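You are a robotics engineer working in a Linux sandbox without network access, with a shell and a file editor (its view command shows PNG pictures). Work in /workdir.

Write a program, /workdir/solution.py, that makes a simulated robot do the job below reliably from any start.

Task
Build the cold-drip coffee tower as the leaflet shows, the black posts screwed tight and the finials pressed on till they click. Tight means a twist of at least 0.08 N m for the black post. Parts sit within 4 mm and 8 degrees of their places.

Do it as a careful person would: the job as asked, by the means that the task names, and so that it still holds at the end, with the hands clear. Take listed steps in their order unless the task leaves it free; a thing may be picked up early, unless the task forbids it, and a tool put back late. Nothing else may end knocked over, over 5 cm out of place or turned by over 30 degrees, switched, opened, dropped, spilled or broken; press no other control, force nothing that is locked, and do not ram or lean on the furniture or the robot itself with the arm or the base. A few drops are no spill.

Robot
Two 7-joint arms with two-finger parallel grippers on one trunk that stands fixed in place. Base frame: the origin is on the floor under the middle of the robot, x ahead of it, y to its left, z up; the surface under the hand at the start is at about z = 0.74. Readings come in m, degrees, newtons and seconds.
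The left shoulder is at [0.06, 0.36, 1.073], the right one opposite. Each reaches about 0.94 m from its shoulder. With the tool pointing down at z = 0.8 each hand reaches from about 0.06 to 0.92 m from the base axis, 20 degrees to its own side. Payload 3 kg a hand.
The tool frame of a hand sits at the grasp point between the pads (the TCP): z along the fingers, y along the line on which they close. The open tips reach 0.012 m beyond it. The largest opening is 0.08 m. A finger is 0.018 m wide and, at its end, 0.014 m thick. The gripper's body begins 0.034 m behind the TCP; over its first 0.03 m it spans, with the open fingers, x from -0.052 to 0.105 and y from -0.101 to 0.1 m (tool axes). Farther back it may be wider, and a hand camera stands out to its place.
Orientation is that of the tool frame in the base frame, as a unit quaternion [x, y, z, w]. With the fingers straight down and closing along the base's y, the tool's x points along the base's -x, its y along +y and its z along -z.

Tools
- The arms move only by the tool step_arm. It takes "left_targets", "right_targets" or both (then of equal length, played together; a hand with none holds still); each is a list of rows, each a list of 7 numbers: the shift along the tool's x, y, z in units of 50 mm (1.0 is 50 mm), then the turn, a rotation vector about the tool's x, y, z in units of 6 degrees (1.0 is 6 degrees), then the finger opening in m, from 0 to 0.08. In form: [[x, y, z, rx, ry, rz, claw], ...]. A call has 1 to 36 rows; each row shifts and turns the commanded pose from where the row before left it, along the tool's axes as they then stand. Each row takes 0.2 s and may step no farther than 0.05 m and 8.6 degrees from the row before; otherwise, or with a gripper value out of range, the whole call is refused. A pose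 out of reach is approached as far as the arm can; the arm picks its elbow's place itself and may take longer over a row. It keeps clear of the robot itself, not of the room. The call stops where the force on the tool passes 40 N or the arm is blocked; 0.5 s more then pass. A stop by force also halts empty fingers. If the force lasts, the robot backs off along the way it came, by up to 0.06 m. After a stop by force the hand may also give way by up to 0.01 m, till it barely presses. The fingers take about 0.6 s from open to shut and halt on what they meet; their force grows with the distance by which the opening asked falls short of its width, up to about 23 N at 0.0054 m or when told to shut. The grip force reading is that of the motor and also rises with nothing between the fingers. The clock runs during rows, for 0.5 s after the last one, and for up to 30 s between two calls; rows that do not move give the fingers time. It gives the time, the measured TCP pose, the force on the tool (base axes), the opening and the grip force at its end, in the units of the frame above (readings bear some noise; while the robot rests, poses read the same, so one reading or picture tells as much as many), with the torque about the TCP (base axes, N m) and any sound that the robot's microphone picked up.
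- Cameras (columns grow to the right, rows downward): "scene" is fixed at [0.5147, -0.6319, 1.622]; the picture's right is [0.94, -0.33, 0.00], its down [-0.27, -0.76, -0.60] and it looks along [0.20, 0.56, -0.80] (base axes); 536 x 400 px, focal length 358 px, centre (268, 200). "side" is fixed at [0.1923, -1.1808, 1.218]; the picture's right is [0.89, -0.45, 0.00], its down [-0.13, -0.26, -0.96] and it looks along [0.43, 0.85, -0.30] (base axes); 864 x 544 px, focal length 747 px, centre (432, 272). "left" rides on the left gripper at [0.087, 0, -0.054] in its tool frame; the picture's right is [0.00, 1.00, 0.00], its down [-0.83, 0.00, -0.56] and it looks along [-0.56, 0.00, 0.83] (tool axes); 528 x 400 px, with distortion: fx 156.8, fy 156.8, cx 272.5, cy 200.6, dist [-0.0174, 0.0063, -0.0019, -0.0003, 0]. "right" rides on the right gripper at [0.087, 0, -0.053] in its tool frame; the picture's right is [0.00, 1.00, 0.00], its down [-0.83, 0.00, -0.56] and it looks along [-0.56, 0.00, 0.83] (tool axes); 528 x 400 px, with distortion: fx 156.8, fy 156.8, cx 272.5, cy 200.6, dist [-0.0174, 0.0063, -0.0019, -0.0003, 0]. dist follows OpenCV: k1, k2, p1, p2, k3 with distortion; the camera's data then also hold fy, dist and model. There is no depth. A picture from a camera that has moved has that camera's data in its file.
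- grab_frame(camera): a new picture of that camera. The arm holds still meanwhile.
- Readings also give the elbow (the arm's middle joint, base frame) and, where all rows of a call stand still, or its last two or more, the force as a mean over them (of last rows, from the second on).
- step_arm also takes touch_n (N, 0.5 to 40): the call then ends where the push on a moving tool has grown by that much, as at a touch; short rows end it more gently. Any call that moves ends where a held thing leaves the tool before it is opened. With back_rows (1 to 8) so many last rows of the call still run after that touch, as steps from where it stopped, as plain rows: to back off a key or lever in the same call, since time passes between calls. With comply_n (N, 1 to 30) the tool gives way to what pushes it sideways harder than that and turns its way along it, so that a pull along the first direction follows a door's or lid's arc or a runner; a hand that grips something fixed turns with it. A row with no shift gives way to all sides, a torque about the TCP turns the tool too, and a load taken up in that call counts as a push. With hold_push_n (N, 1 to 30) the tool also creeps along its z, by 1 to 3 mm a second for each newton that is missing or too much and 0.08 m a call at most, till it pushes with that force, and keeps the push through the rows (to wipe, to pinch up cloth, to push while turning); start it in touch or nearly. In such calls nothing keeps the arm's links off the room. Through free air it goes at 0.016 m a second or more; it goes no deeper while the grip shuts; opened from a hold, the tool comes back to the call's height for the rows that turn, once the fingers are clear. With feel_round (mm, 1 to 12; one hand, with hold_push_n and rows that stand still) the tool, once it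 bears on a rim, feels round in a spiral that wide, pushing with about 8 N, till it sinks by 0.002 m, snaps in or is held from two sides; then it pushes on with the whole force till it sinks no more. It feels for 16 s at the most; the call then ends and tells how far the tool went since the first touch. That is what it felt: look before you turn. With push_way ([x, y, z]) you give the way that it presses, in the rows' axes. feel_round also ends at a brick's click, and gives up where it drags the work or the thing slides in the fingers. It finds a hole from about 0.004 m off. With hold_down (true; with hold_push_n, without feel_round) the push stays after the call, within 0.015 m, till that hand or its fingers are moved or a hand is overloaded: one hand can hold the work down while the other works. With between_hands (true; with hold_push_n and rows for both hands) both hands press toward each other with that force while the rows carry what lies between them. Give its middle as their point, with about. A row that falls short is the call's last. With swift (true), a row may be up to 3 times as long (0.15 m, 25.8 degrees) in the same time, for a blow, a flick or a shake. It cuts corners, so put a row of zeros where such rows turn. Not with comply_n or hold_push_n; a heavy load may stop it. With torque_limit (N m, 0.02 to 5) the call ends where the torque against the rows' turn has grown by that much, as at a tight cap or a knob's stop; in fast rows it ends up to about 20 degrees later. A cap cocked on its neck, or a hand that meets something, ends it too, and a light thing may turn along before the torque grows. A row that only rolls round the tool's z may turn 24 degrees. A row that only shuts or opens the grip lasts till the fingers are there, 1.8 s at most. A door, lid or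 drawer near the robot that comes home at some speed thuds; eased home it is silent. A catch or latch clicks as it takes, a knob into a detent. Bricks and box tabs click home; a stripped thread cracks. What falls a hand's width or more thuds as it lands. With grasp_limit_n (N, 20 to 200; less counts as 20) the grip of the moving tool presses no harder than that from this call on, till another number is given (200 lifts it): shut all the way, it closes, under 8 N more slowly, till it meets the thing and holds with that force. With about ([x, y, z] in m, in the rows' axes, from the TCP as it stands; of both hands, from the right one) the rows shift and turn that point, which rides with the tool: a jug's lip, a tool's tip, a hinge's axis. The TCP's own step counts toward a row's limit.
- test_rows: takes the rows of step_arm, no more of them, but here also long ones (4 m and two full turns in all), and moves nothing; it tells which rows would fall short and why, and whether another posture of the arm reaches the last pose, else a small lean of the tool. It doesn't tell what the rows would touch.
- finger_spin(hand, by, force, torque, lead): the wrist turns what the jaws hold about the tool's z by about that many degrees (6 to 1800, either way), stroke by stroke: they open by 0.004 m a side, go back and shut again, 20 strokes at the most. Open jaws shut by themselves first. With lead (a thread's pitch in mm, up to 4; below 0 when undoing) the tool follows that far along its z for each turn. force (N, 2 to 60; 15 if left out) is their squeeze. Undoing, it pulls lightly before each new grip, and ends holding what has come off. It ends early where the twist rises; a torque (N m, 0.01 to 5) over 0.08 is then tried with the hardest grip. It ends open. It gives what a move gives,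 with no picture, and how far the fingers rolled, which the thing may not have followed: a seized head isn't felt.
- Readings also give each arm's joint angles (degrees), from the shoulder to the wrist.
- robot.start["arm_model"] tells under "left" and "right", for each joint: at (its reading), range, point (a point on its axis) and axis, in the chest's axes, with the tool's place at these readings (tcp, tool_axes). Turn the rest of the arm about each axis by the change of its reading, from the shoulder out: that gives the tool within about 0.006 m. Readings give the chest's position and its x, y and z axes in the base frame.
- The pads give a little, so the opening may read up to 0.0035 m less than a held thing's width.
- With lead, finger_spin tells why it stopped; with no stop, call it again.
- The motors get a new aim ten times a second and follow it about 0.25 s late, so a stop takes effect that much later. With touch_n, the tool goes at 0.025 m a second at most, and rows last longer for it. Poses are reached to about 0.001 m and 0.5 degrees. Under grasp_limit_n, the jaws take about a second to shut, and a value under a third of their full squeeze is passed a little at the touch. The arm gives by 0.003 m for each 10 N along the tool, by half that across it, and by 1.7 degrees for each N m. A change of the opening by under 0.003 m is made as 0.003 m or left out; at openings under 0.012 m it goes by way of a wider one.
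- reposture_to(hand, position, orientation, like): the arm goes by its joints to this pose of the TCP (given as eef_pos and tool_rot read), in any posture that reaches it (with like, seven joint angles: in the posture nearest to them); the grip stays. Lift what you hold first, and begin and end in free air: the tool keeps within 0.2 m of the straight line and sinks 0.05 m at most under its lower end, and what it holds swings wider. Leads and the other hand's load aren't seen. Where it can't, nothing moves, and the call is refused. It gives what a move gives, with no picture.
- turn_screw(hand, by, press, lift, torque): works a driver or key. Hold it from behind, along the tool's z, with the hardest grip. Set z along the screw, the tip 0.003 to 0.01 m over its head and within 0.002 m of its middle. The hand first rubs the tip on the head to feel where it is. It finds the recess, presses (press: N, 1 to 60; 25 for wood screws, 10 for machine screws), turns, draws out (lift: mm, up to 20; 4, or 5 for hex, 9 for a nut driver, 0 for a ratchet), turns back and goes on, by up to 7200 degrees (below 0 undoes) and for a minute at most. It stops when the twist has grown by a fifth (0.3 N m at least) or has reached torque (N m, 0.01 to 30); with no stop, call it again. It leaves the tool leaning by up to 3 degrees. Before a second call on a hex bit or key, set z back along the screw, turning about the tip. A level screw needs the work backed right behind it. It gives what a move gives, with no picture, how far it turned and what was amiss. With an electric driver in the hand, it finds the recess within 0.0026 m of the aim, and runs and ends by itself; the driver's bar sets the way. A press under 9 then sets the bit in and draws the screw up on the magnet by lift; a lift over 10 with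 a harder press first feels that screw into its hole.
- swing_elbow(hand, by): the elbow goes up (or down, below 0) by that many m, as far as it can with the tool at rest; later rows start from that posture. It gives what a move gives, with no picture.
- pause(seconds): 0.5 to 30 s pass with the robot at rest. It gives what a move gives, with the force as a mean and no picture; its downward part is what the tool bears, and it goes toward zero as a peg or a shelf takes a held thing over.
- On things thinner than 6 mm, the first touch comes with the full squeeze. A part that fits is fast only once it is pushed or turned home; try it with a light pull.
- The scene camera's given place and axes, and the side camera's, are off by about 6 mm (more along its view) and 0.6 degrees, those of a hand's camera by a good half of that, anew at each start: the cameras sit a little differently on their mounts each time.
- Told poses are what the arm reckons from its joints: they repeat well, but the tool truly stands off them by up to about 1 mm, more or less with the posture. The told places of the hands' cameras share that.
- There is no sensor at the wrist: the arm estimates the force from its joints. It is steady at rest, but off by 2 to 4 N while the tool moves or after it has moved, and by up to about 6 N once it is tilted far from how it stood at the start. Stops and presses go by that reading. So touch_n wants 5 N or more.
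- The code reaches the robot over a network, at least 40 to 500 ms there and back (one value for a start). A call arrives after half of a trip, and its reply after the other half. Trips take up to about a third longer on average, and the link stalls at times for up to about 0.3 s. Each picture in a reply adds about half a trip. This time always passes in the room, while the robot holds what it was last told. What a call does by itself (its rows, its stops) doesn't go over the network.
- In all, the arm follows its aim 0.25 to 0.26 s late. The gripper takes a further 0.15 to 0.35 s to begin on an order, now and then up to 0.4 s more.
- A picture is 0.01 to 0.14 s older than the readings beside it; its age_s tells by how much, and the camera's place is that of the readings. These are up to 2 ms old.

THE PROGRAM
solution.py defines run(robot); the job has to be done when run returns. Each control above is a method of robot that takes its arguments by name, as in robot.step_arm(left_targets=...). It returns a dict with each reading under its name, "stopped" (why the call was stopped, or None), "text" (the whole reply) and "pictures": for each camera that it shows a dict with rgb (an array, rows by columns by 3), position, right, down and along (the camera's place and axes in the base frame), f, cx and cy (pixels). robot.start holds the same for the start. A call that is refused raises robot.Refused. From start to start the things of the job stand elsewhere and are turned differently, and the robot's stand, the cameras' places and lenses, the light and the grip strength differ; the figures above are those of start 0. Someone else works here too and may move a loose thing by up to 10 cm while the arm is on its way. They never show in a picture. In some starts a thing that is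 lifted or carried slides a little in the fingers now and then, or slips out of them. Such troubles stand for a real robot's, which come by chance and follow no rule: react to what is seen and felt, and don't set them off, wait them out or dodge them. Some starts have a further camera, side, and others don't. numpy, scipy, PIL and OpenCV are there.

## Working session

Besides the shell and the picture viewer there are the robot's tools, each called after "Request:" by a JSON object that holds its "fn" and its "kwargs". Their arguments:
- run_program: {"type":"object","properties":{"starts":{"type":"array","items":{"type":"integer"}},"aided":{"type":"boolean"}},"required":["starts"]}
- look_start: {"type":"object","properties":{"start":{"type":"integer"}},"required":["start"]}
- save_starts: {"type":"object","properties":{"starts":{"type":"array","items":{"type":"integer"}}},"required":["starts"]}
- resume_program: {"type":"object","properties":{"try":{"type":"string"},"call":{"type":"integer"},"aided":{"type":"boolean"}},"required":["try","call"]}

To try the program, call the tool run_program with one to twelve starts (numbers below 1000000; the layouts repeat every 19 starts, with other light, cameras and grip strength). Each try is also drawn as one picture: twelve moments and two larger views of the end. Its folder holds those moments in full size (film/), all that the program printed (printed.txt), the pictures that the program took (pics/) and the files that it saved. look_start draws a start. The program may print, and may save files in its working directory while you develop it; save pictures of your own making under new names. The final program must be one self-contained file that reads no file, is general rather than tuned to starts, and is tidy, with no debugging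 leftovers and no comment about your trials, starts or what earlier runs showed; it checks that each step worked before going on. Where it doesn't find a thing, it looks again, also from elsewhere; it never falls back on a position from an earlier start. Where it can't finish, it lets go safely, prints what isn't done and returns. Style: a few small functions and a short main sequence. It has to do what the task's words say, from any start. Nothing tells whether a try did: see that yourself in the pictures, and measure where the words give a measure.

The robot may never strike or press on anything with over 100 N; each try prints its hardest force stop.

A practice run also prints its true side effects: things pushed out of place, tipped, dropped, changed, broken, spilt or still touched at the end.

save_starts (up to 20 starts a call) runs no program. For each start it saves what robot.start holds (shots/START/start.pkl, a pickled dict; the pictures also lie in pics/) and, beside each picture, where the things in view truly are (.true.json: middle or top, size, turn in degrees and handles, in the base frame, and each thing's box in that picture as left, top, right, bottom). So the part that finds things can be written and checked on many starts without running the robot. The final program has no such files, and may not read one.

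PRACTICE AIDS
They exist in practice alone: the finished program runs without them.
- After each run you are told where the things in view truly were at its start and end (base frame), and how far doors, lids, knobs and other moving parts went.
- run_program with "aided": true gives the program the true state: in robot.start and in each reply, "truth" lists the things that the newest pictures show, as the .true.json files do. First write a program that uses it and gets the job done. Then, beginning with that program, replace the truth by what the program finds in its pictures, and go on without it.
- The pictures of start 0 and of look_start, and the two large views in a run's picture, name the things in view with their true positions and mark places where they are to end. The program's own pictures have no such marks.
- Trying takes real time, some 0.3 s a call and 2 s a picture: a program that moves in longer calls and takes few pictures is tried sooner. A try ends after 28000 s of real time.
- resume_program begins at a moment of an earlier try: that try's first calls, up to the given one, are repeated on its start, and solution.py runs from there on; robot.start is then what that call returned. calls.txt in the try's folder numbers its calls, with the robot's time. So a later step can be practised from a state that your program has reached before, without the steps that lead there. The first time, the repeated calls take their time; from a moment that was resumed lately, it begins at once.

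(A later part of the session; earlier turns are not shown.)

```bash
cd /workdir; ls; wc -l src/*.py; cat build.sh; cat src/a_head.py src/b_shapes.py
```

```text
build.sh
dv.py
fake.py
fx.pkl
lib0.py
mont.py
mos.py
pics
rect.py
runs
shots
sol.py
solution.py
src
start0
t1.py
t2.py
t3.py
t4.py
t5.py
truth.py
   87 src/a_head.py
  173 src/b_shapes.py
  139 src/c_vision.py
  123 src/d_search.py
  114 src/e_hand.py
  124 src/f_plan.py
  405 src/g_job.py
   67 src/zdev.py
 1232 total
cd /workdir; cat src/[a-z]_*.py > sol.py; cat sol.py src/zdev.py > solution.py; python -m pyflakes sol.py 2>/dev/null | grep -v "'note'"; python -c "import solution"
"""Builds the cold-drip coffee tower with two arms and their hand cameras.

Parts are found by their outlines and colours, and measured by fitting their known shapes to the
edges in close pictures. Each part is looked at before it is gripped, in the hand, and in its place.
Lengths are in metres and angles in degrees, except for the shapes, which are drawn in millimetres.
"""
import itertools
import math
from collections import namedtuple
from dataclasses import dataclass

import cv2
import numpy as np
from scipy import ndimage, signal
from scipy.spatial.transform import Rotation

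MM = 0.001
UP = np.array([0.0, 0.0, 1.0])
TABLE = 0.74


# ---------------------------------------------------------------- geometry

def turn(vector):
    """The rotation matrix of a rotation vector given in degrees."""
    return Rotation.from_rotvec(np.radians(vector)).as_matrix()


def turn_of(matrix):
    return np.degrees(Rotation.from_matrix(matrix).as_rotvec())


def heading(angle):
    return np.array([math.cos(math.radians(angle)), math.sin(math.radians(angle)), 0.0])


def bearing(vector):
    return math.degrees(math.atan2(vector[1], vector[0]))


def wrap(angle, period=360.0):
    return (angle + period / 2) % period - period / 2


def gap(a, b):
    """The horizontal distance of two points."""
    return math.hypot(a[0] - b[0], a[1] - b[1])


def at_height(point, z):
    return np.array([point[0], point[1], z])


class Pose:
    """A place p and a rotation R; a @ b is b, given in a's axes, as seen from outside."""

    def __init__(self, p, R=None):
        self.p = np.array(p, float)
        self.R = np.eye(3) if R is None else np.array(R, float)

    def __matmul__(self, other):
        return Pose(self.p + self.R @ other.p, self.R @ other.R)

    def inverse(self):
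        return Pose(-self.R.T @ self.p, self.R.T)

    def apply(self, points):
        return np.asarray(points) @ self.R.T + self.p

    def shifted(self, by):
        return Pose(self.p + by, self.R)

    def nudged(self, change):
        """Shifted by change[:3] and turned by change[3:], both in its own axes."""
        return self @ Pose(change[:3], turn(change[3:]))

    @property
    def yaw(self):
        return bearing(self.R[:, 0])

    @property
    def lean(self):
        return math.degrees(math.acos(np.clip(self.R[2, 2], -1, 1)))


def upright(p, yaw=0.0):
    return Pose(p, turn(UP * yaw))


# ---------------------------------------------------------------- shapes
# A shape yields the points of its outline and their tangents as seen from an eye, in its own axes:
# the origin is in the middle of its underside, and z points up.

POST_CIRCLE = 0.064
CORNERS = (0, 120, 240)
Outline = namedtuple('Outline', 'points tangents dark_line')


def joined(outlines):
    return Outline(*(np.concatenate(column) for column in zip(*outlines)))


def circle(radius, z, dark_line=False):
    angle = np.linspace(0, 2 * np.pi, int(np.clip(radius * 2600, 20, 120)), endpoint=False)
    c, s = np.cos(angle), np.sin(angle)
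    return Outline(np.c_[radius * c, radius * s, 0 * c + z], np.c_[-s, c, 0 * c],
                   np.full(len(c), dark_line))


def chosen(outline, keep):
    return Outline(*(column[keep] for column in outline))


class Turned:
    """A solid of revolution: its profile (radius, height) from the bottom up, and its visible rings."""

    def __init__(self, profile, rings=(), glass=False):
        self.profile = np.array(profile, float) * MM
        self.rings = np.array(rings, float).reshape(-1, 2) * MM
        self.glass = glass
        self.radius, self.height = self.profile.max(0)

    def outline(self, eye):
        rings = [circle(r, z, self.glass) for r, z in self.rings]
        if self.glass:
            return joined(rings)
        whole = joined(rings + self.silhouette(eye))
        return chosen(whole, ~self.hides(whole.points, eye))

    def silhouette(self, eye):
        corners = np.vstack([[0, self.profile[0, 1]], self.profile, [0, self.height]])
        sides = np.diff(corners, axis=0)
        normals = sides[:, ::-1] * [1, -1] / np.linalg.norm(sides, axis=1, keepdims=True)
        pieces = []
        for (r, z), below, above in zip(self.profile, normals, normals[1:]):
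            if below[0] * above[1] > below[1] * above[0]:
                rim = circle(r, z)
                sight = np.c_[rim.points[:, :2] @ eye[:2] / r - r, eye[2] - rim.points[:, 2]]
                pieces.append(chosen(rim, (sight @ below) * (sight @ above) < 0))
        for start, side, (out, up) in zip(corners, sides, normals):
            count = int(np.linalg.norm(side) / 0.002)
            cosine = (start[0] - up * (eye[2] - start[1]) / out) / math.hypot(*eye[:2]) if out > 0.1 else 9
            if count and abs(cosine) < 1:
                run = start + np.outer((np.arange(count) + 0.5) / count, side)
                for sign in (-1, 1):
                    way = heading(bearing(eye) + sign * math.degrees(math.acos(cosine)))
                    pieces.append(Outline(np.outer(run[:, 0], way) + np.outer(run[:, 1], UP),
                                          np.tile(side[0] * way + side[1] * UP, (count, 1)),
                                          np.zeros(count, bool)))
        return pieces

    def hides(self, points, eye):
        """Which of the points the solid covers."""
        hidden = np.zeros(len(points), bool)
        ray = eye - points
        nearest = -np.sum(points[:, :2] * ray[:, :2], 1) / (np.sum(ray[:, :2] ** 2, 1) + 1e-12)
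        rise = np.where(np.abs(ray[:, 2]) < 1e-9, 1e-9, ray[:, 2])
        for (r0, z0), (r1, z1) in zip(self.profile, self.profile[1:]):
            if z1 - z0 > MM:
                ends = (np.array([[z0 + 0.0003], [z1 - 0.0003]]) - points[:, 2]) / rise
                first, last = np.maximum(ends.min(0), 0), np.minimum(ends.max(0), 1)
                spot = points + np.clip(nearest, first, last)[:, None] * ray
                hidden |= (first < last) & (np.hypot(spot[:, 0], spot[:, 1]) < min(r0, r1) - 0.0003)
        return hidden

    def hulls(self):
        """Point sets whose convex hulls cover the solid."""
        rims = [circle(r, z).points for r, z in self.profile]
        return [np.vstack(pair) for pair in zip(rims, rims[1:])]


class Shelf:
    """A ring with three arms, each with a hole at its end."""
    glass = False
    radius, height, hub, bore, arm, eyelet = 0.0768, 0.010, 0.040, 0.0248, 0.0126, 0.005

    def __init__(self):
        ring = circle(self.hub, 0)
        angles = np.degrees(np.arctan2(ring.points[:, 1], ring.points[:, 0]))
        edges = [chosen(ring, np.abs(wrap(angles, 120)) > 33)]
        end = circle(self.arm, 0)
        arm = [chosen(end, end.points[:, 0] > 0)]
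        for sign in (-1, 1):
            run = np.arange(-0.016, 0, 0.002)
            arm.append(Outline(np.c_[run, 0 * run + sign * self.arm, 0 * run],
                               np.tile([-sign, 0.0, 0.0], (len(run), 1)), np.zeros(len(run), bool)))
        holes = [circle(self.bore, self.height)]
        for corner in CORNERS:
            place = upright(POST_CIRCLE * heading(corner), corner)
            edges.append(moved(joined(arm), place))
            holes.append(moved(circle(self.eyelet, self.height), place))
        self.edge, self.holes = joined(edges), joined(holes)

    def outline(self, eye):
        outward = np.cross(self.edge.tangents, UP)
        far = np.sum(outward * (eye - self.edge.points), 1) < 0
        points = self.edge.points + np.outer(far, UP) * self.height
        return joined([self.edge._replace(points=points), self.holes])

    def hides(self, points, eye):
        share = (self.height / 2 - points[:, 2]) / (eye[2] - points[:, 2])
        spot = points + share[:, None] * (eye - points)
        radius = np.hypot(spot[:, 0], spot[:, 1])
        aside = radius * np.abs(np.sin(np.radians(wrap(np.degrees(np.arctan2(spot[:, 1], spot[:, 0])), 120))))
        solid = (radius < self.hub + 0.004) | (aside < self.arm + 0.003) & (radius < self.radius + 0.003)
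        return (share > 0) & solid

    def hulls(self):
        feet = [circle(self.hub, 0).points]
        for corner in CORNERS:
            end = circle(self.arm, 0).points
            feet.append(np.vstack([end, end + POST_CIRCLE * heading(corner)]))
        return [np.vstack([foot, foot + UP * self.height]) for foot in feet]


class Group:
    """Shapes at fixed poses to each other."""

    def __init__(self, members):
        self.members = members
        self.height = max(pose.p[2] + shape.height for shape, pose in members)

    def outline(self, eye):
        outlines = [moved(shape.outline(pose.inverse().apply(eye)), pose) for shape, pose in self.members]
        whole = joined(outlines)
        owner = np.repeat(np.arange(len(outlines)), [len(outline.points) for outline in outlines])
        seen = np.ones(len(owner), bool)
        for number, (shape, pose) in enumerate(self.members):
            if not shape.glass:
                back = pose.inverse()
                seen &= (owner == number) | ~shape.hides(back.apply(whole.points), back.apply(eye))
        return chosen(whole, seen)


def moved(outline, pose):
    return Outline(pose.apply(outline.points), outline.tangents @ pose.R.T, outline.dark_line)


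def on_corners(shape, z):
    return [(shape, Pose(POST_CIRCLE * heading(corner) + UP * z)) for corner in CORNERS]


DISC = Turned([(84, 0), (84, 18), (82, 20)])
STUD = Turned([(2.7, 0), (2.7, 11), (1.8, 12)])
STUDS = Group(on_corners(STUD, DISC.height))
SHAPES = {
    'base': Group([(DISC, Pose([0, 0, 0]))] + STUDS.members),
    'shelf': Shelf(),
    'black post': Turned([(7.9, 0), (7.9, 104), (4.1, 104), (4.1, 126.7), (2.8, 128)]),
    'brass post': Turned([(7.9, 0), (7.9, 86), (4, 86), (4, 104.8), (2.8, 106)]),
    'finial': Turned([(9.7, 0), (9.7, 16), (5, 20), (2, 21)]),
    'filter': Turned([(20, 0), (20, 6), (2.4, 6), (2.4, 37.5), (6, 37.5), (6, 49)]),
    'sprinkler': Turned([(24.5, 0), (24.5, 6), (28.6, 6), (28.6, 15)], rings=[(23.8, 15)]),
    'lid': Turned([(21, 0), (21, 6), (28, 6), (28, 15), (27, 16)], rings=[(4.5, 15)]),
    'needle': Turned([(1, 0), (3.8, 12), (3.8, 107), (9, 107), (9, 123)]),
    'carafe': Turned([(38, 0), (38, 54), (24, 70), (24, 88)], rings=[(22.8, 88.7), (37.2, 53.7)], glass=True),
    'cup': Turned([(24.2, 0), (24.2, 14), (29, 14), (29, 60)], rings=[(27.8, 60.6)], glass=True),
    'flask': Turned([(24.2, 0), (24.2, 14), (36, 14), (36, 71), (26, 80), (26, 96)],
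                    rings=[(24.8, 96.7), (35, 71.2)], glass=True),
}
```

```bash
cd /workdir; cat src/c_vision.py src/d_search.py
```

```text
# ---------------------------------------------------------------- pictures and fitting

Fit = namedtuple('Fit', 'pose support camera')


def sample(image, uv):
    flat = uv.reshape(-1, uv.shape[-2], 2).astype(np.float32)
    values = cv2.remap(image, flat, None, cv2.INTER_LINEAR, borderMode=cv2.BORDER_REPLICATE)
    return values.reshape(uv.shape[:-1] + image.shape[2:])


def told_camera(picture):
    return Pose(picture['position'], np.array([picture['right'], picture['down'], picture['along']]).T)


def finger_hulls(opening):
    """Point sets, in the tool's axes, that enclose the fingers."""
    hulls = []
    for side in (-1, 1):
        for levels in (((0.0125, 0.0095, 0, 0.014), (-0.010, 0.0100, 0, 0.016)),
                       ((-0.010, 0.0100, 0, 0.016), (-0.045, 0.0125, 0, 0.028))):
            hulls.append(np.array([(x, side * (opening / 2 + y), z) for z, half, *span in levels
                                   for x in (-half, half) for y in span]))
    return hulls


class View:
    """A hand camera's picture, balanced so that the table is grey, with the gripper masked out."""

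    def __init__(self, picture, mount, tool, opening):
        self.picture, self.camera, self.tool = picture, told_camera(picture) @ mount, tool
        rgb = picture['rgb'].astype(np.float32)
        self.free = np.zeros(rgb.shape[:2], np.uint8)
        self.free[2:int(0.8 * len(rgb)), 2:-2] = 1
        self.cover([tool.apply(hull) for hull in finger_hulls(opening)])
        pixels = rgb[::3, ::3][self.free[::3, ::3] > 0]
        light = pixels.mean(1)
        plain = pixels[(light > np.percentile(light, 50)) & (np.ptp(pixels, axis=1) < 0.25 * light)]
        self.rgb = rgb / np.median(plain if len(plain) > 200 else pixels, 0).clip(20)
        red, green, blue = cv2.split(self.rgb ** 2)
        self.tones = cv2.merge([(red + green + blue) / 3, 1.3 * (red - blue), 1.3 * (green - blue)])

    def cover(self, hulls):
        """Masks what lies behind the convex hulls of these point sets."""
        for hull in hulls:
            corners = cv2.convexHull(np.round(self.project(hull).clip(-5000, 5000)).astype(np.int32))
            cv2.fillConvexPoly(self.free, corners, 0)
            cv2.polylines(self.free, [corners], True, 0, 3)

    def project(self, points, camera=None):
        camera, lens = camera or self.camera, self.picture
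        local = (points - camera.p) @ camera.R
        depth = np.maximum(local[..., 2], 1e-3)
        x, y = (local[..., 0] / depth).clip(-4, 4), (local[..., 1] / depth).clip(-4, 4)
        k1, k2, p1, p2, k3 = lens.get('dist', np.zeros(5))
        r = np.minimum(x * x + y * y, 5)
        gain = 1 + r * (k1 + r * (k2 + r * k3))
        u = x * gain + 2 * p1 * x * y + p2 * (r + 2 * x * x)
        v = y * gain + 2 * p2 * x * y + p1 * (r + 2 * y * y)
        return np.stack([u * lens['f'] + lens['cx'], v * lens.get('fy', lens['f']) + lens['cy']], -1)

    def sees(self, uv):
        u = np.clip(uv[..., 0] + 0.5, 0, self.free.shape[1] - 1).astype(int)
        v = np.clip(uv[..., 1] + 0.5, 0, self.free.shape[0] - 1).astype(int)
        return self.free[v, u] > 0

    def edges(self, uv, normals, dark_line, reach):
        """For each point, the offset along its normal of the best edge within reach, and its strength."""
        steps = np.arange(-reach - 2.5, reach + 2.6, 0.5)
        across = uv[:, None] + steps[:, None] * normals[:, None]
        along = (normals[:, ::-1] * [1, -1])[:, None]
        tones = sum(sample(self.tones, across + shift * along) for shift in (-1, 0, 1)) / 3
        slope = np.linalg.norm(ndimage.gaussian_filter1d(tones, 1.4, axis=1, order=1), axis=2) * 2
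        trough = ndimage.gaussian_filter1d(tones[..., 0], 2.2, axis=1, order=2) * 8
        level = np.sqrt(ndimage.gaussian_filter1d(tones[..., 0], 5, axis=1) + 0.003)
        level *= 2 * (level + 0.12)
        strength = np.where(dark_line[:, None], trough, slope)
        left, middle, right = strength[:, :-2], strength[:, 1:-1], strength[:, 2:]
        peaks = (middle >= left) & (middle > right) & (np.abs(steps[1:-1]) <= reach)
        contrast = np.where(peaks & self.sees(across[:, 1:-1]), middle / level[:, 1:-1], 0).clip(0)
        best = np.argmax(np.sqrt(contrast) * np.exp(-0.7 * (steps[1:-1] / reach) ** 2), 1)
        pick = np.arange(len(uv)), best
        bend = np.minimum(left[pick] - 2 * middle[pick] + right[pick], -1e-9)
        return steps[1:-1][best] + np.clip(0.25 * (left[pick] - right[pick]) / bend, -0.5, 0.5), contrast[pick]


def match(shape, pose, view, camera, reach):
    """The visible outline points, their image normals, the edges found for them and their weights."""
    outline = shape.outline(pose.inverse().apply(camera.p))
    uv = view.project(pose.apply(outline.points), camera)
    ahead = view.project(pose.apply(outline.points + 1e-4 * outline.tangents), camera) - uv
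    seen = view.sees(uv)
    if not seen.any():
        return None
    normals = ahead[seen, ::-1] * [1, -1]
    normals /= np.linalg.norm(normals, axis=1, keepdims=True) + 1e-12
    offset, contrast = view.edges(uv[seen], normals, outline.dark_line[seen], reach)
    weight = np.clip((contrast - 0.02) / 0.06, 0, 1)
    return outline.points[seen], normals, uv[seen] + offset[:, None] * normals, weight


def fit(shape, pose, views, play, reaches=(8, 5, 3, 2, 2), camera_play=np.zeros(6)):
    """Moves a shape onto its edges in the views.

    play tells how far the pose may be off, along and about its own axes (0 locks an axis), and
    camera_play the same for the camera's mount. support is the share of the outline that was found.
    """
    scale = np.r_[play, camera_play]
    loose = np.flatnonzero(scale)
    state, support = np.zeros(len(loose)), 0.0

    def placed(values):
        change = np.zeros(12)
        change[loose] = values * scale[loose]
        return pose.nudged(change[:6]), Pose([0, 0, 0]).nudged(change[6:])

    def misses(values, matches):
        now, mount = placed(values)
        return np.concatenate([np.sum((view.project(now.apply(points), view.camera @ mount) - found) * normals, 1)
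                               for view, (points, normals, found, _) in matches])

    for reach in reaches:
        now, mount = placed(state)
        matches = [(view, m) for view in views if (m := match(shape, now, view, view.camera @ mount, reach))]
        if not matches:
            break
        weight = np.concatenate([m[3] for _, m in matches])
        miss = misses(state, matches)
        slope = np.array([(misses(state + 1e-3 * unit, matches) - miss) / 1e-3 for unit in np.eye(len(loose))])
        slope, step = slope.reshape(len(loose), len(miss)).T, np.zeros(len(loose))
        for tolerance in np.geomspace(reach, 0.2 * reach, 6):
            trust = weight / (1 + ((miss + slope @ step) / tolerance) ** 2) ** 2
            step = -np.linalg.solve(slope.T * trust @ slope + np.eye(len(loose)), slope.T * trust @ miss + state)
        state = state + step
        support = float(np.mean(weight * np.exp(-0.5 * ((miss + slope @ step) / 0.7) ** 2)))
    now, mount = placed(state)
    return Fit(now, support, mount)


# ---------------------------------------------------------------- searching

CELL = 0.002
RACK = 0.012
COUNTS = {'base': 1, 'shelf': 2, 'brass post': 3, 'black post': 3, 'needle': 1, 'lid': 1, 'finial': 3,
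          'flask': 1, 'carafe': 1, 'cup': 1, 'sprinkler': 1, 'filter': 1}
CORES = {'base': 0.084, 'shelf': 0.04, 'black post': 0.012, 'brass post': 0.012, 'needle': 0.02, 'lid': 0.028,
         'finial': 0.01, 'flask': 0.034, 'carafe': 0.036, 'cup': 0.027, 'sprinkler': 0.027, 'filter': 0.019}
RACKED = ('black post', 'brass post', 'needle')

# What gives a part away: (feature, height over the table, inner radius, outer radius, weight).
SIGNS = {
    'base': [('wood', 16, 0, 78, 0.8), ('rim', 16, 81, 86, 0.4)],
    'shelf': [('wood', 10, 28, 37, 0.9), ('wood', 10, 0, 14, -0.8), ('rim', 10, 23, 27, 0.3)],
    'black post': [('black', z, 0, 4, 0.35) for z in (50, 88, 115)] + [('black', 88, 20, 24, -0.6)],
    'brass post': [('brass', z, 0, 4, 0.35) for z in (30, 60, 88)],
    'needle': [('brass', 127, 0, 6, 0.9), ('brass', 88, 0, 6, -0.3), ('wood', 10, 10, 16, 0.4)],
    'lid': [('wood', 16, 8, 24, 0.8), ('wood', 16, 38, 42, -1.0), ('rim', 16, 26, 30, 0.4)],
    'finial': [('brass', 10, 0, 6, 1.1), ('brass', 10, 20, 26, -1.0), ('wood', 10, 18, 26, -0.6)],
    'flask': [('rim', 97, 23, 27, 0.8), ('rim', 72, 33, 37, 0.6)],
    'carafe': [('rim', 88, 21, 25, 0.8), ('rim', 54, 35, 39, 0.6)],
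    'cup': [('rim', 60, 26, 30, 1.0), ('rim', 10, 20, 25, 0.4)],
    'sprinkler': [('rim', 16, 22, 30, 1.4), ('wood', 16, 0, 24, -1.0)],
    'filter': [('rim', 5, 18, 22, 0.9), ('rim', 46, 4, 8, 0.7), ('wood', 5, 0, 18, -1.0)],
}


def ramp(value, low, high):
    return np.clip((value - low) / (high - low), 0, 1)


def colours(rgb):
    """How much the pixels look like wood, brass, black plastic and bare table."""
    red, green, blue = np.moveaxis(rgb, -1, 0)
    warmth, gold = (red - green) / (red + 0.05), (green - blue) / (red + 0.05)
    brass = ramp(gold, 0.2, 0.34) * ramp(warmth, -0.02, 0.04)
    return {'wood': ramp(warmth, 0.07, 0.14) * (1 - brass), 'brass': brass, 'black': ramp(red, 0.3, 0.17),
            'table': ramp(red, 0.5, 0.7) * ramp(np.abs(warmth), 0.12, 0.07)}


class Map:
    """What the views show on level planes over a rectangle of the table."""

    def __init__(self, views, low, high):
        self.views, self.layers = views, {}
        self.grid = np.stack(np.meshgrid(np.arange(low[0], high[0], CELL), np.arange(low[1], high[1], CELL),
                                         [0.0], indexing='ij'), -1)[:, :, 0].astype(np.float32)

    def layer(self, height):
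        if height not in self.layers:
            points = self.grid + (UP * (TABLE + height * MM)).astype(np.float32)
            total, sums = 1e-3, {}
            for view in self.views:
                uv = cv2.resize(view.project(points[::4, ::4]), None, fx=4, fy=4)
                uv = np.roll(uv, (-1, -1), (0, 1))[:points.shape[0], :points.shape[1]]
                weight = view.sees(uv) * (0.3 ** 2 / np.sum((points - view.camera.p.astype(np.float32)) ** 2, 2)) ** 3
                rgb = sample(view.rgb, uv)
                light = np.log(cv2.GaussianBlur(rgb.mean(2), (0, 0), 0.7) + 0.1)
                slope = cv2.Sobel(light, -1, 0, 1, scale=1 / 8) + 1j * cv2.Sobel(light, -1, 1, 0, scale=1 / 8)
                features = dict(colours(rgb), rim=slope ** 2 / (np.abs(slope) ** 2 + 0.02 ** 2))
                sums = {name: sums.get(name, 0) + weight * value for name, value in features.items()}
                total = total + weight
            self.layers[height] = {name: value / total for name, value in sums.items()}
        return self.layers[height]

    def score(self, kind):
        total = 0
        for feature, height, inner, outer, weight in SIGNS[kind]:
            span = np.arange(-math.ceil(outer * MM / CELL), math.ceil(outer * MM / CELL) + 1) * CELL / MM
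            offsets = span[:, None] + 1j * span
            ring = (np.abs(offsets) >= inner) & (np.abs(offsets) <= outer)
            kernel = ring * (np.exp(-2j * np.angle(offsets)) if feature == 'rim' else 1) / ring.sum()
            total = total + weight * signal.fftconvolve(self.layer(height)[feature], kernel, 'same').real
        return total

    def peaks(self, kind, allowed, count):
        """The likeliest places for this kind of part, with their scores."""
        score = np.where(allowed, self.score(kind), 0)
        tops = np.argwhere((score == ndimage.maximum_filter(score, 11)) & (score > 0.15))
        tops = sorted(map(tuple, tops), key=lambda top: -score[top])[:count]
        return [(self.grid[top].astype(float), float(score[top])) for top in tops]

    def table_edges(self):
        """The table's front edge and its right and left ends."""
        labels, _ = ndimage.label(ndimage.binary_opening(self.layer(0)['table'] > 0.4, iterations=4))
        top = labels == np.argmax(np.bincount(labels[labels > 0]))
        rows, columns = np.flatnonzero(top.sum(1) * CELL > 0.3), np.flatnonzero(top.sum(0) * CELL > 0.12)
        return self.grid[rows[0], 0, 0], self.grid[0, columns[0], 1], self.grid[0, columns[-1], 1]


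def nearest_views(views, point, count):
    seeing = [view for view in views if view.sees(view.project(point))]
    return sorted(seeing, key=lambda view: np.linalg.norm(view.camera.p - point))[:count]


def measure(kind, place, views, play=0.005):
    """Fits a part that stands near this place."""
    views = nearest_views(views, place, 4)
    yaws = {'base': range(0, 120, 5), 'shelf': range(0, 120, 15)}.get(kind, [0])
    loose = [play, play, 0, 0, 0, 5 if len(yaws) > 1 else 0]
    if kind == 'base':
        place = fit(DISC, Pose(place), views, loose[:5] + [0]).pose.p
        yaws = [max(yaws, key=lambda yaw: fit(STUDS, upright(place, yaw), views, np.zeros(6), [2]).support)]
    return max((fit(SHAPES[kind], upright(place, yaw), views, loose, (4, 3, 2, 2)) for yaw in yaws),
               key=lambda result: result.support)


def search(chart, kind, count, others, bounds):
    """The poses of up to count parts of a kind, best first, that keep clear of the other (kind, pose)."""
    x, y = chart.grid[..., 0], chart.grid[..., 1]
    allowed = (x > bounds[0] - 0.03) & (x < bounds[0] + 0.52) & (y > bounds[1])
    for other, pose in others:
        allowed &= np.hypot(x - pose.p[0], y - pose.p[1]) > CORES[other] + CORES[kind]
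    found = []
    peaks = chart.peaks(kind, allowed, count + 3)
    for place, score in peaks:
        if score > peaks[min(count, len(peaks)) - 1][1] - 0.3:
            result = measure(kind, at_height(place, TABLE + RACK * (kind in RACKED)), chart.views)
            found.append((score + result.support, result.pose))
    found.sort(key=lambda entry: -entry[0])
    return [pose for merit, pose in found[:count] if merit > 0.9]
```

```bash
cd /workdir; cat src/e_hand.py src/f_plan.py
```

```text
# ---------------------------------------------------------------- the arms

OPEN = 0.08
FLANGE, WRIST_OFFSET, ARM_LENGTH = 0.207, 0.088, 0.719


class Trouble(Exception):
    """A step went wrong."""


def tool_pose(point, yaw, pitch=0.0):
    """Fingers down, the camera behind them as seen along yaw, and the tips pitched along yaw."""
    return Pose(point, turn(UP * yaw) @ turn([0, -pitch, 0]) @ np.diag([-1.0, 1.0, -1.0]))


def tool_yaw(pose):
    return bearing(pose.R[:, 1]) - 90


def eased(length):
    """The shares of a move at the ends of its rows, for a length in full steps."""
    steps = np.ones(max(1, math.ceil(length)))
    if length > 1.5:
        steps = np.r_[0.5, steps[1:], 0.5]
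    return np.cumsum(steps) / steps.sum()


class Hand:
    def __init__(self, robot, side):
        self.robot, self.side, self.sign = robot, side, 1 if side == 'left' else -1
        self.shoulder = np.add(robot.start['chest position'], [0.06, 0.36 * self.sign, 0])
        self.rest = tool_pose([0.33, 0.42 * self.sign, 1.12], 0)
        self.mount = Pose([0, 0, 0])
        self.claw = OPEN
        self.load = None
        self.heard = ''
        self.read(robot.start)

    def read(self, reply):
        self.reply = reply
        self.pose = Pose(reply[f'{self.side}_eef_pos'], Rotation.from_quat(reply[f'{self.side}_tool_rot']).as_matrix())
        self.opening = reply[f'{self.side}_opening']
        self.force = np.array(reply[f'{self.side}_force'])
        self.heard += str(reply.get('heard', ''))
        return reply['stopped']

    def azimuth(self, point):
        return bearing(point - self.shoulder)

    def twist(self, pose):
        """The wrist's turn from the middle of its range."""
        return wrap(tool_yaw(pose) - self.azimuth(pose.p) + 45 * self.sign)

    def wrist(self, pose):
        axis = pose.R[:, 2]
        flange = pose.p - FLANGE * axis
        outward = flange - self.shoulder - (flange - self.shoulder) @ axis * axis
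        return flange - WRIST_OFFSET * outward / np.linalg.norm(outward)

    def spare_reach(self, pose):
        return ARM_LENGTH - np.linalg.norm(self.wrist(pose) - self.shoulder)

    def reaches(self, pose):
        return self.spare_reach(pose) > 0.008 and abs(self.twist(pose)) < 152

    def drawn_in(self, pose):
        """The pose, drawn toward the shoulder till it is within reach."""
        while self.spare_reach(pose) < 0.006:
            pose = pose.shifted(-0.003 * heading(self.azimuth(pose.p)))
        return pose

    def between(self, start, end, step):
        """The poses of the rows from start to end, turning the way that the wrist can go."""
        spin = self.twist(end) - self.twist(start) + wrap(self.azimuth(end.p) - self.azimuth(start.p))
        tilt = turn_of(start.R.T @ turn(-UP * spin) @ end.R)
        length = max(np.linalg.norm(end.p - start.p) / step, math.hypot(spin, np.linalg.norm(tilt)) / 7.8)
        return [Pose(start.p + share * (end.p - start.p), turn(UP * spin * share) @ start.R @ turn(tilt * share))
                for share in eased(length)]

    def move(self, *stations, step=0.045, **options):
        """Goes through the poses and tells why it was stopped, if it was."""
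        path = [self.pose]
        for station in stations:
            path += self.between(path[-1], station, step)
        steps = [before.inverse() @ after for before, after in zip(path, path[1:])]
        rows = [[*map(float, s.p / 0.05), *map(float, turn_of(s.R) / 6), float(self.claw)] for s in steps]
        for first in range(0, len(rows), 36):
            if self.read(self.robot.step_arm(**{f'{self.side}_targets': rows[first:first + 36]}, **options)):
                break
        return self.reply['stopped']

    def go(self, *stations):
        """Moves through free air and makes sure of arriving."""
        for _ in range(3):
            if self.move(*stations):
                raise Trouble(f'the {self.side} arm was stopped: {self.reply["stopped"]}')
            miss = self.pose.inverse() @ stations[-1]
            if np.linalg.norm(miss.p) < 0.002 and miss.lean < 1 and abs(miss.yaw) < 1:
                return
            stations = stations[-1:]
        raise Trouble(f'the {self.side} arm does not get to {stations[-1].p.round(3)}')

    def rise(self, by):
        self.go(self.pose.shifted(UP * by))

    def grip(self, opening):
        self.claw = float(np.clip(opening, 0, OPEN))
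        self.read(self.robot.step_arm(**{f'{self.side}_targets': [[0.0] * 6 + [self.claw]]}))

    def look(self):
        picture = self.robot.grab_frame(camera=self.side)['pictures'][self.side]
        return View(picture, self.mount, self.pose, self.opening)


# ---------------------------------------------------------------- planning grips and ways

# height: of the TCP over the part's underside; width: the opening that holds it;
# entry: how far over its seat the part first meets the tower; rest: how far over it it comes to rest.
Grip = namedtuple('Grip', 'height width entry rest', defaults=[0.0])
GRIPS = {
    'base': Grip(0.035, 0.0055, 0.0),
    'black post': Grip(0.100, 0.0151, 0.012, 0.004),
    'carafe': Grip(0.090, 0.0475, 0.004),
    'shelf': Grip(0.0135, 0.0155, 0.024),
    'cup': Grip(0.052, 0.0576, 0.014),
    'filter': Grip(0.051, 0.0119, 0.057),
    'sprinkler': Grip(0.019, 0.0562, 0.006),
    'brass post': Grip(0.080, 0.0151, 0.014),
    'finial': Grip(0.016, 0.0187, 0.009, 0.001),
    'flask': Grip(0.094, 0.0515, 0.014),
    'lid': Grip(0.019, 0.0536, 0.006),
    'needle': Grip(0.1205, 0.0173, 0.107),
}
THREEFOLD = ('base', 'shelf')
UPRIGHT_ONLY = ('black post', 'shelf', 'filter', 'carafe')
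PITCHES = (0, -10, -20, -30, -40)
FAIR = 5.0
Plan = namedtuple('Plan', 'cost hand take put')
Room = namedtuple('Room', 'columns back left')


@dataclass(eq=False)
class Part:
    kind: str
    pose: Pose


def columns_of(kind, pose):
    """Upright cylinders (x, y, radius, top) that enclose a part."""
    if kind in THREEFOLD:
        hub, end = ((0.084, 0.020), (0.003, 0.032)) if kind == 'base' else ((0.042, 0.010), (0.015, 0.010))
        return [(*pose.p[:2], hub[0], pose.p[2] + hub[1])] + [
            (*pose.apply(POST_CIRCLE * heading(corner))[:2], end[0], pose.p[2] + end[1]) for corner in CORNERS]
    return [(*pose.p[:2], radius, pose.p[2] + z) for radius, z in SHAPES[kind].profile[1:]]


def box_points(xs, ys, z):
    return [(x, y, z) for x in np.linspace(*xs, 2 + int((xs[1] - xs[0]) / 0.008))
            for y in np.linspace(*ys, 2 + int((ys[1] - ys[0]) / 0.008))]


PALM = np.array(box_points((-0.052, 0.020), (-0.101, 0.101), -0.034)
                + box_points((0.028, 0.036), (-0.101, 0.101), -0.043)
                + box_points((0.044, 0.105), (-0.022, 0.022), -0.034)
                + [(x, y, -0.09) for x in (-0.052, 0.036) for y in np.linspace(-0.104, 0.104, 21)])


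def clearance(hand, pose, room, opening=None):
    """How near the palm and forearm, and with an opening the fingers, come to anything."""
    fingers = [] if opening is None else [
        (x, side * (opening / 2 + y), z) for x in (-0.01, 0, 0.01) for side in (-1, 1)
        for z, thick in ((0.012, 0.014), (-0.02, 0.02)) for y in (0, thick)]
    wrist = hand.wrist(pose)
    links = [pose.apply([0, 0, -z]) for z in (0.13, 0.17, 0.21)]
    links += [wrist + share * (hand.shoulder + UP * 0.1 - wrist) for share in np.linspace(0, 0.6, 10)]
    points = np.vstack([pose.apply(np.vstack([PALM, *fingers])), links])
    radii = np.r_[np.zeros(len(PALM) + len(fingers)), [0.06] * 3, [0.075] * 10]
    columns = room.columns[room.columns[:, 3] > points[:, 2].min() - 0.05]
    aside = np.hypot(points[:, :1] - columns[:, 0], points[:, 1:2] - columns[:, 1]) - columns[:, 2]
    above = points[:, 2:] - columns[:, 3]
    things = np.where((aside > 0) & (above > 0), np.hypot(aside, above), np.maximum(aside, above)).min(1, initial=1)
    walls = np.minimum(0.88 * (room.back - points[:, 0]) + 0.47 * (points[:, 2] - TABLE), room.left - points[:, 1])
    return min(np.min(things - radii), np.min(walls - radii) / 8 + 0.012, points[:len(PALM), 2].min() - TABLE)


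def holds(kind, pitch):
    """The part's possible poses in the tool's axes."""
    point, yaws = UP * GRIPS[kind].height, [0]
    if kind == 'shelf':
        point, yaws = point - heading(0) * (Shelf.hub + Shelf.bore) / 2, [90, -90]
    return [tool_pose(point, yaw, pitch).inverse() for yaw in yaws]


def best_pose(hand, kind, pose, held, lift, room, opening=None):
    """The cost and the tool pose of the best way to hold a part at this pose."""
    options = [(np.inf, None)]
    for yaw in CORNERS if kind == 'shelf' else range(0, 360, 10):
        tool = pose @ upright([0, 0, 0], yaw) @ held.inverse()
        if hand.reaches(tool) and hand.reaches(tool.shifted(UP * lift)):
            free = clearance(hand, tool, room, opening)
            cost = max(0, 0.02 - free) * 50 + max(0, 0.004 - free) * 2500 + abs(hand.twist(tool)) / 900
            options.append((cost + max(0, 0.04 - hand.spare_reach(tool)) * 5, tool))
    return min(options, key=lambda option: option[0])


def plan_carry(hand, part, target, room, entry=0.0, pitches=PITCHES):
    """The cheapest way for this hand to take the part and to set it down at the target."""
    best = Plan(np.inf, hand, None, None)
    for pitch in pitches:
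        for held in holds(part.kind, pitch):
            if best.cost > abs(pitch) / 12:
                taking, take = best_pose(hand, part.kind, part.pose, held, 0.03, room, GRIPS[part.kind].width + 0.018)
                putting, put = best_pose(hand, part.kind, target, held, entry + 0.012, room)
                best = min(best, Plan(taking + putting + abs(pitch) / 12, hand, take, put), key=lambda plan: plan.cost)
    return best


def travel_height(start, end, columns, hang):
    """A height of the TCP at which the hand, with a load that hangs this far, clears all on its way."""
    aside = distances(columns, start, end) - columns[:, 2]
    needs = np.where(aside < 0.11, columns[:, 3] + hang, np.where(aside < 0.15, columns[:, 3] - 0.02, 0))
    return max(needs.max(), TABLE + hang) + 0.015


def distances(points, start, end):
    """The horizontal distances of points from the stretch between start and end."""
    way, offsets = (end - start)[:2], points[:, :2] - start[:2]
    share = np.clip(offsets @ way / (way @ way + 1e-12), 0, 1)
    return np.linalg.norm(offsets - np.outer(share, way), axis=1)


def grid_around(point, reach, step):
    """Places on the table around a point, the nearest first."""
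    span = np.arange(-reach, reach + step / 2, step)
    return sorted((np.array([point[0] + x, point[1] + y, TABLE]) for x in span for y in span),
                  key=lambda place: gap(place, point))
```

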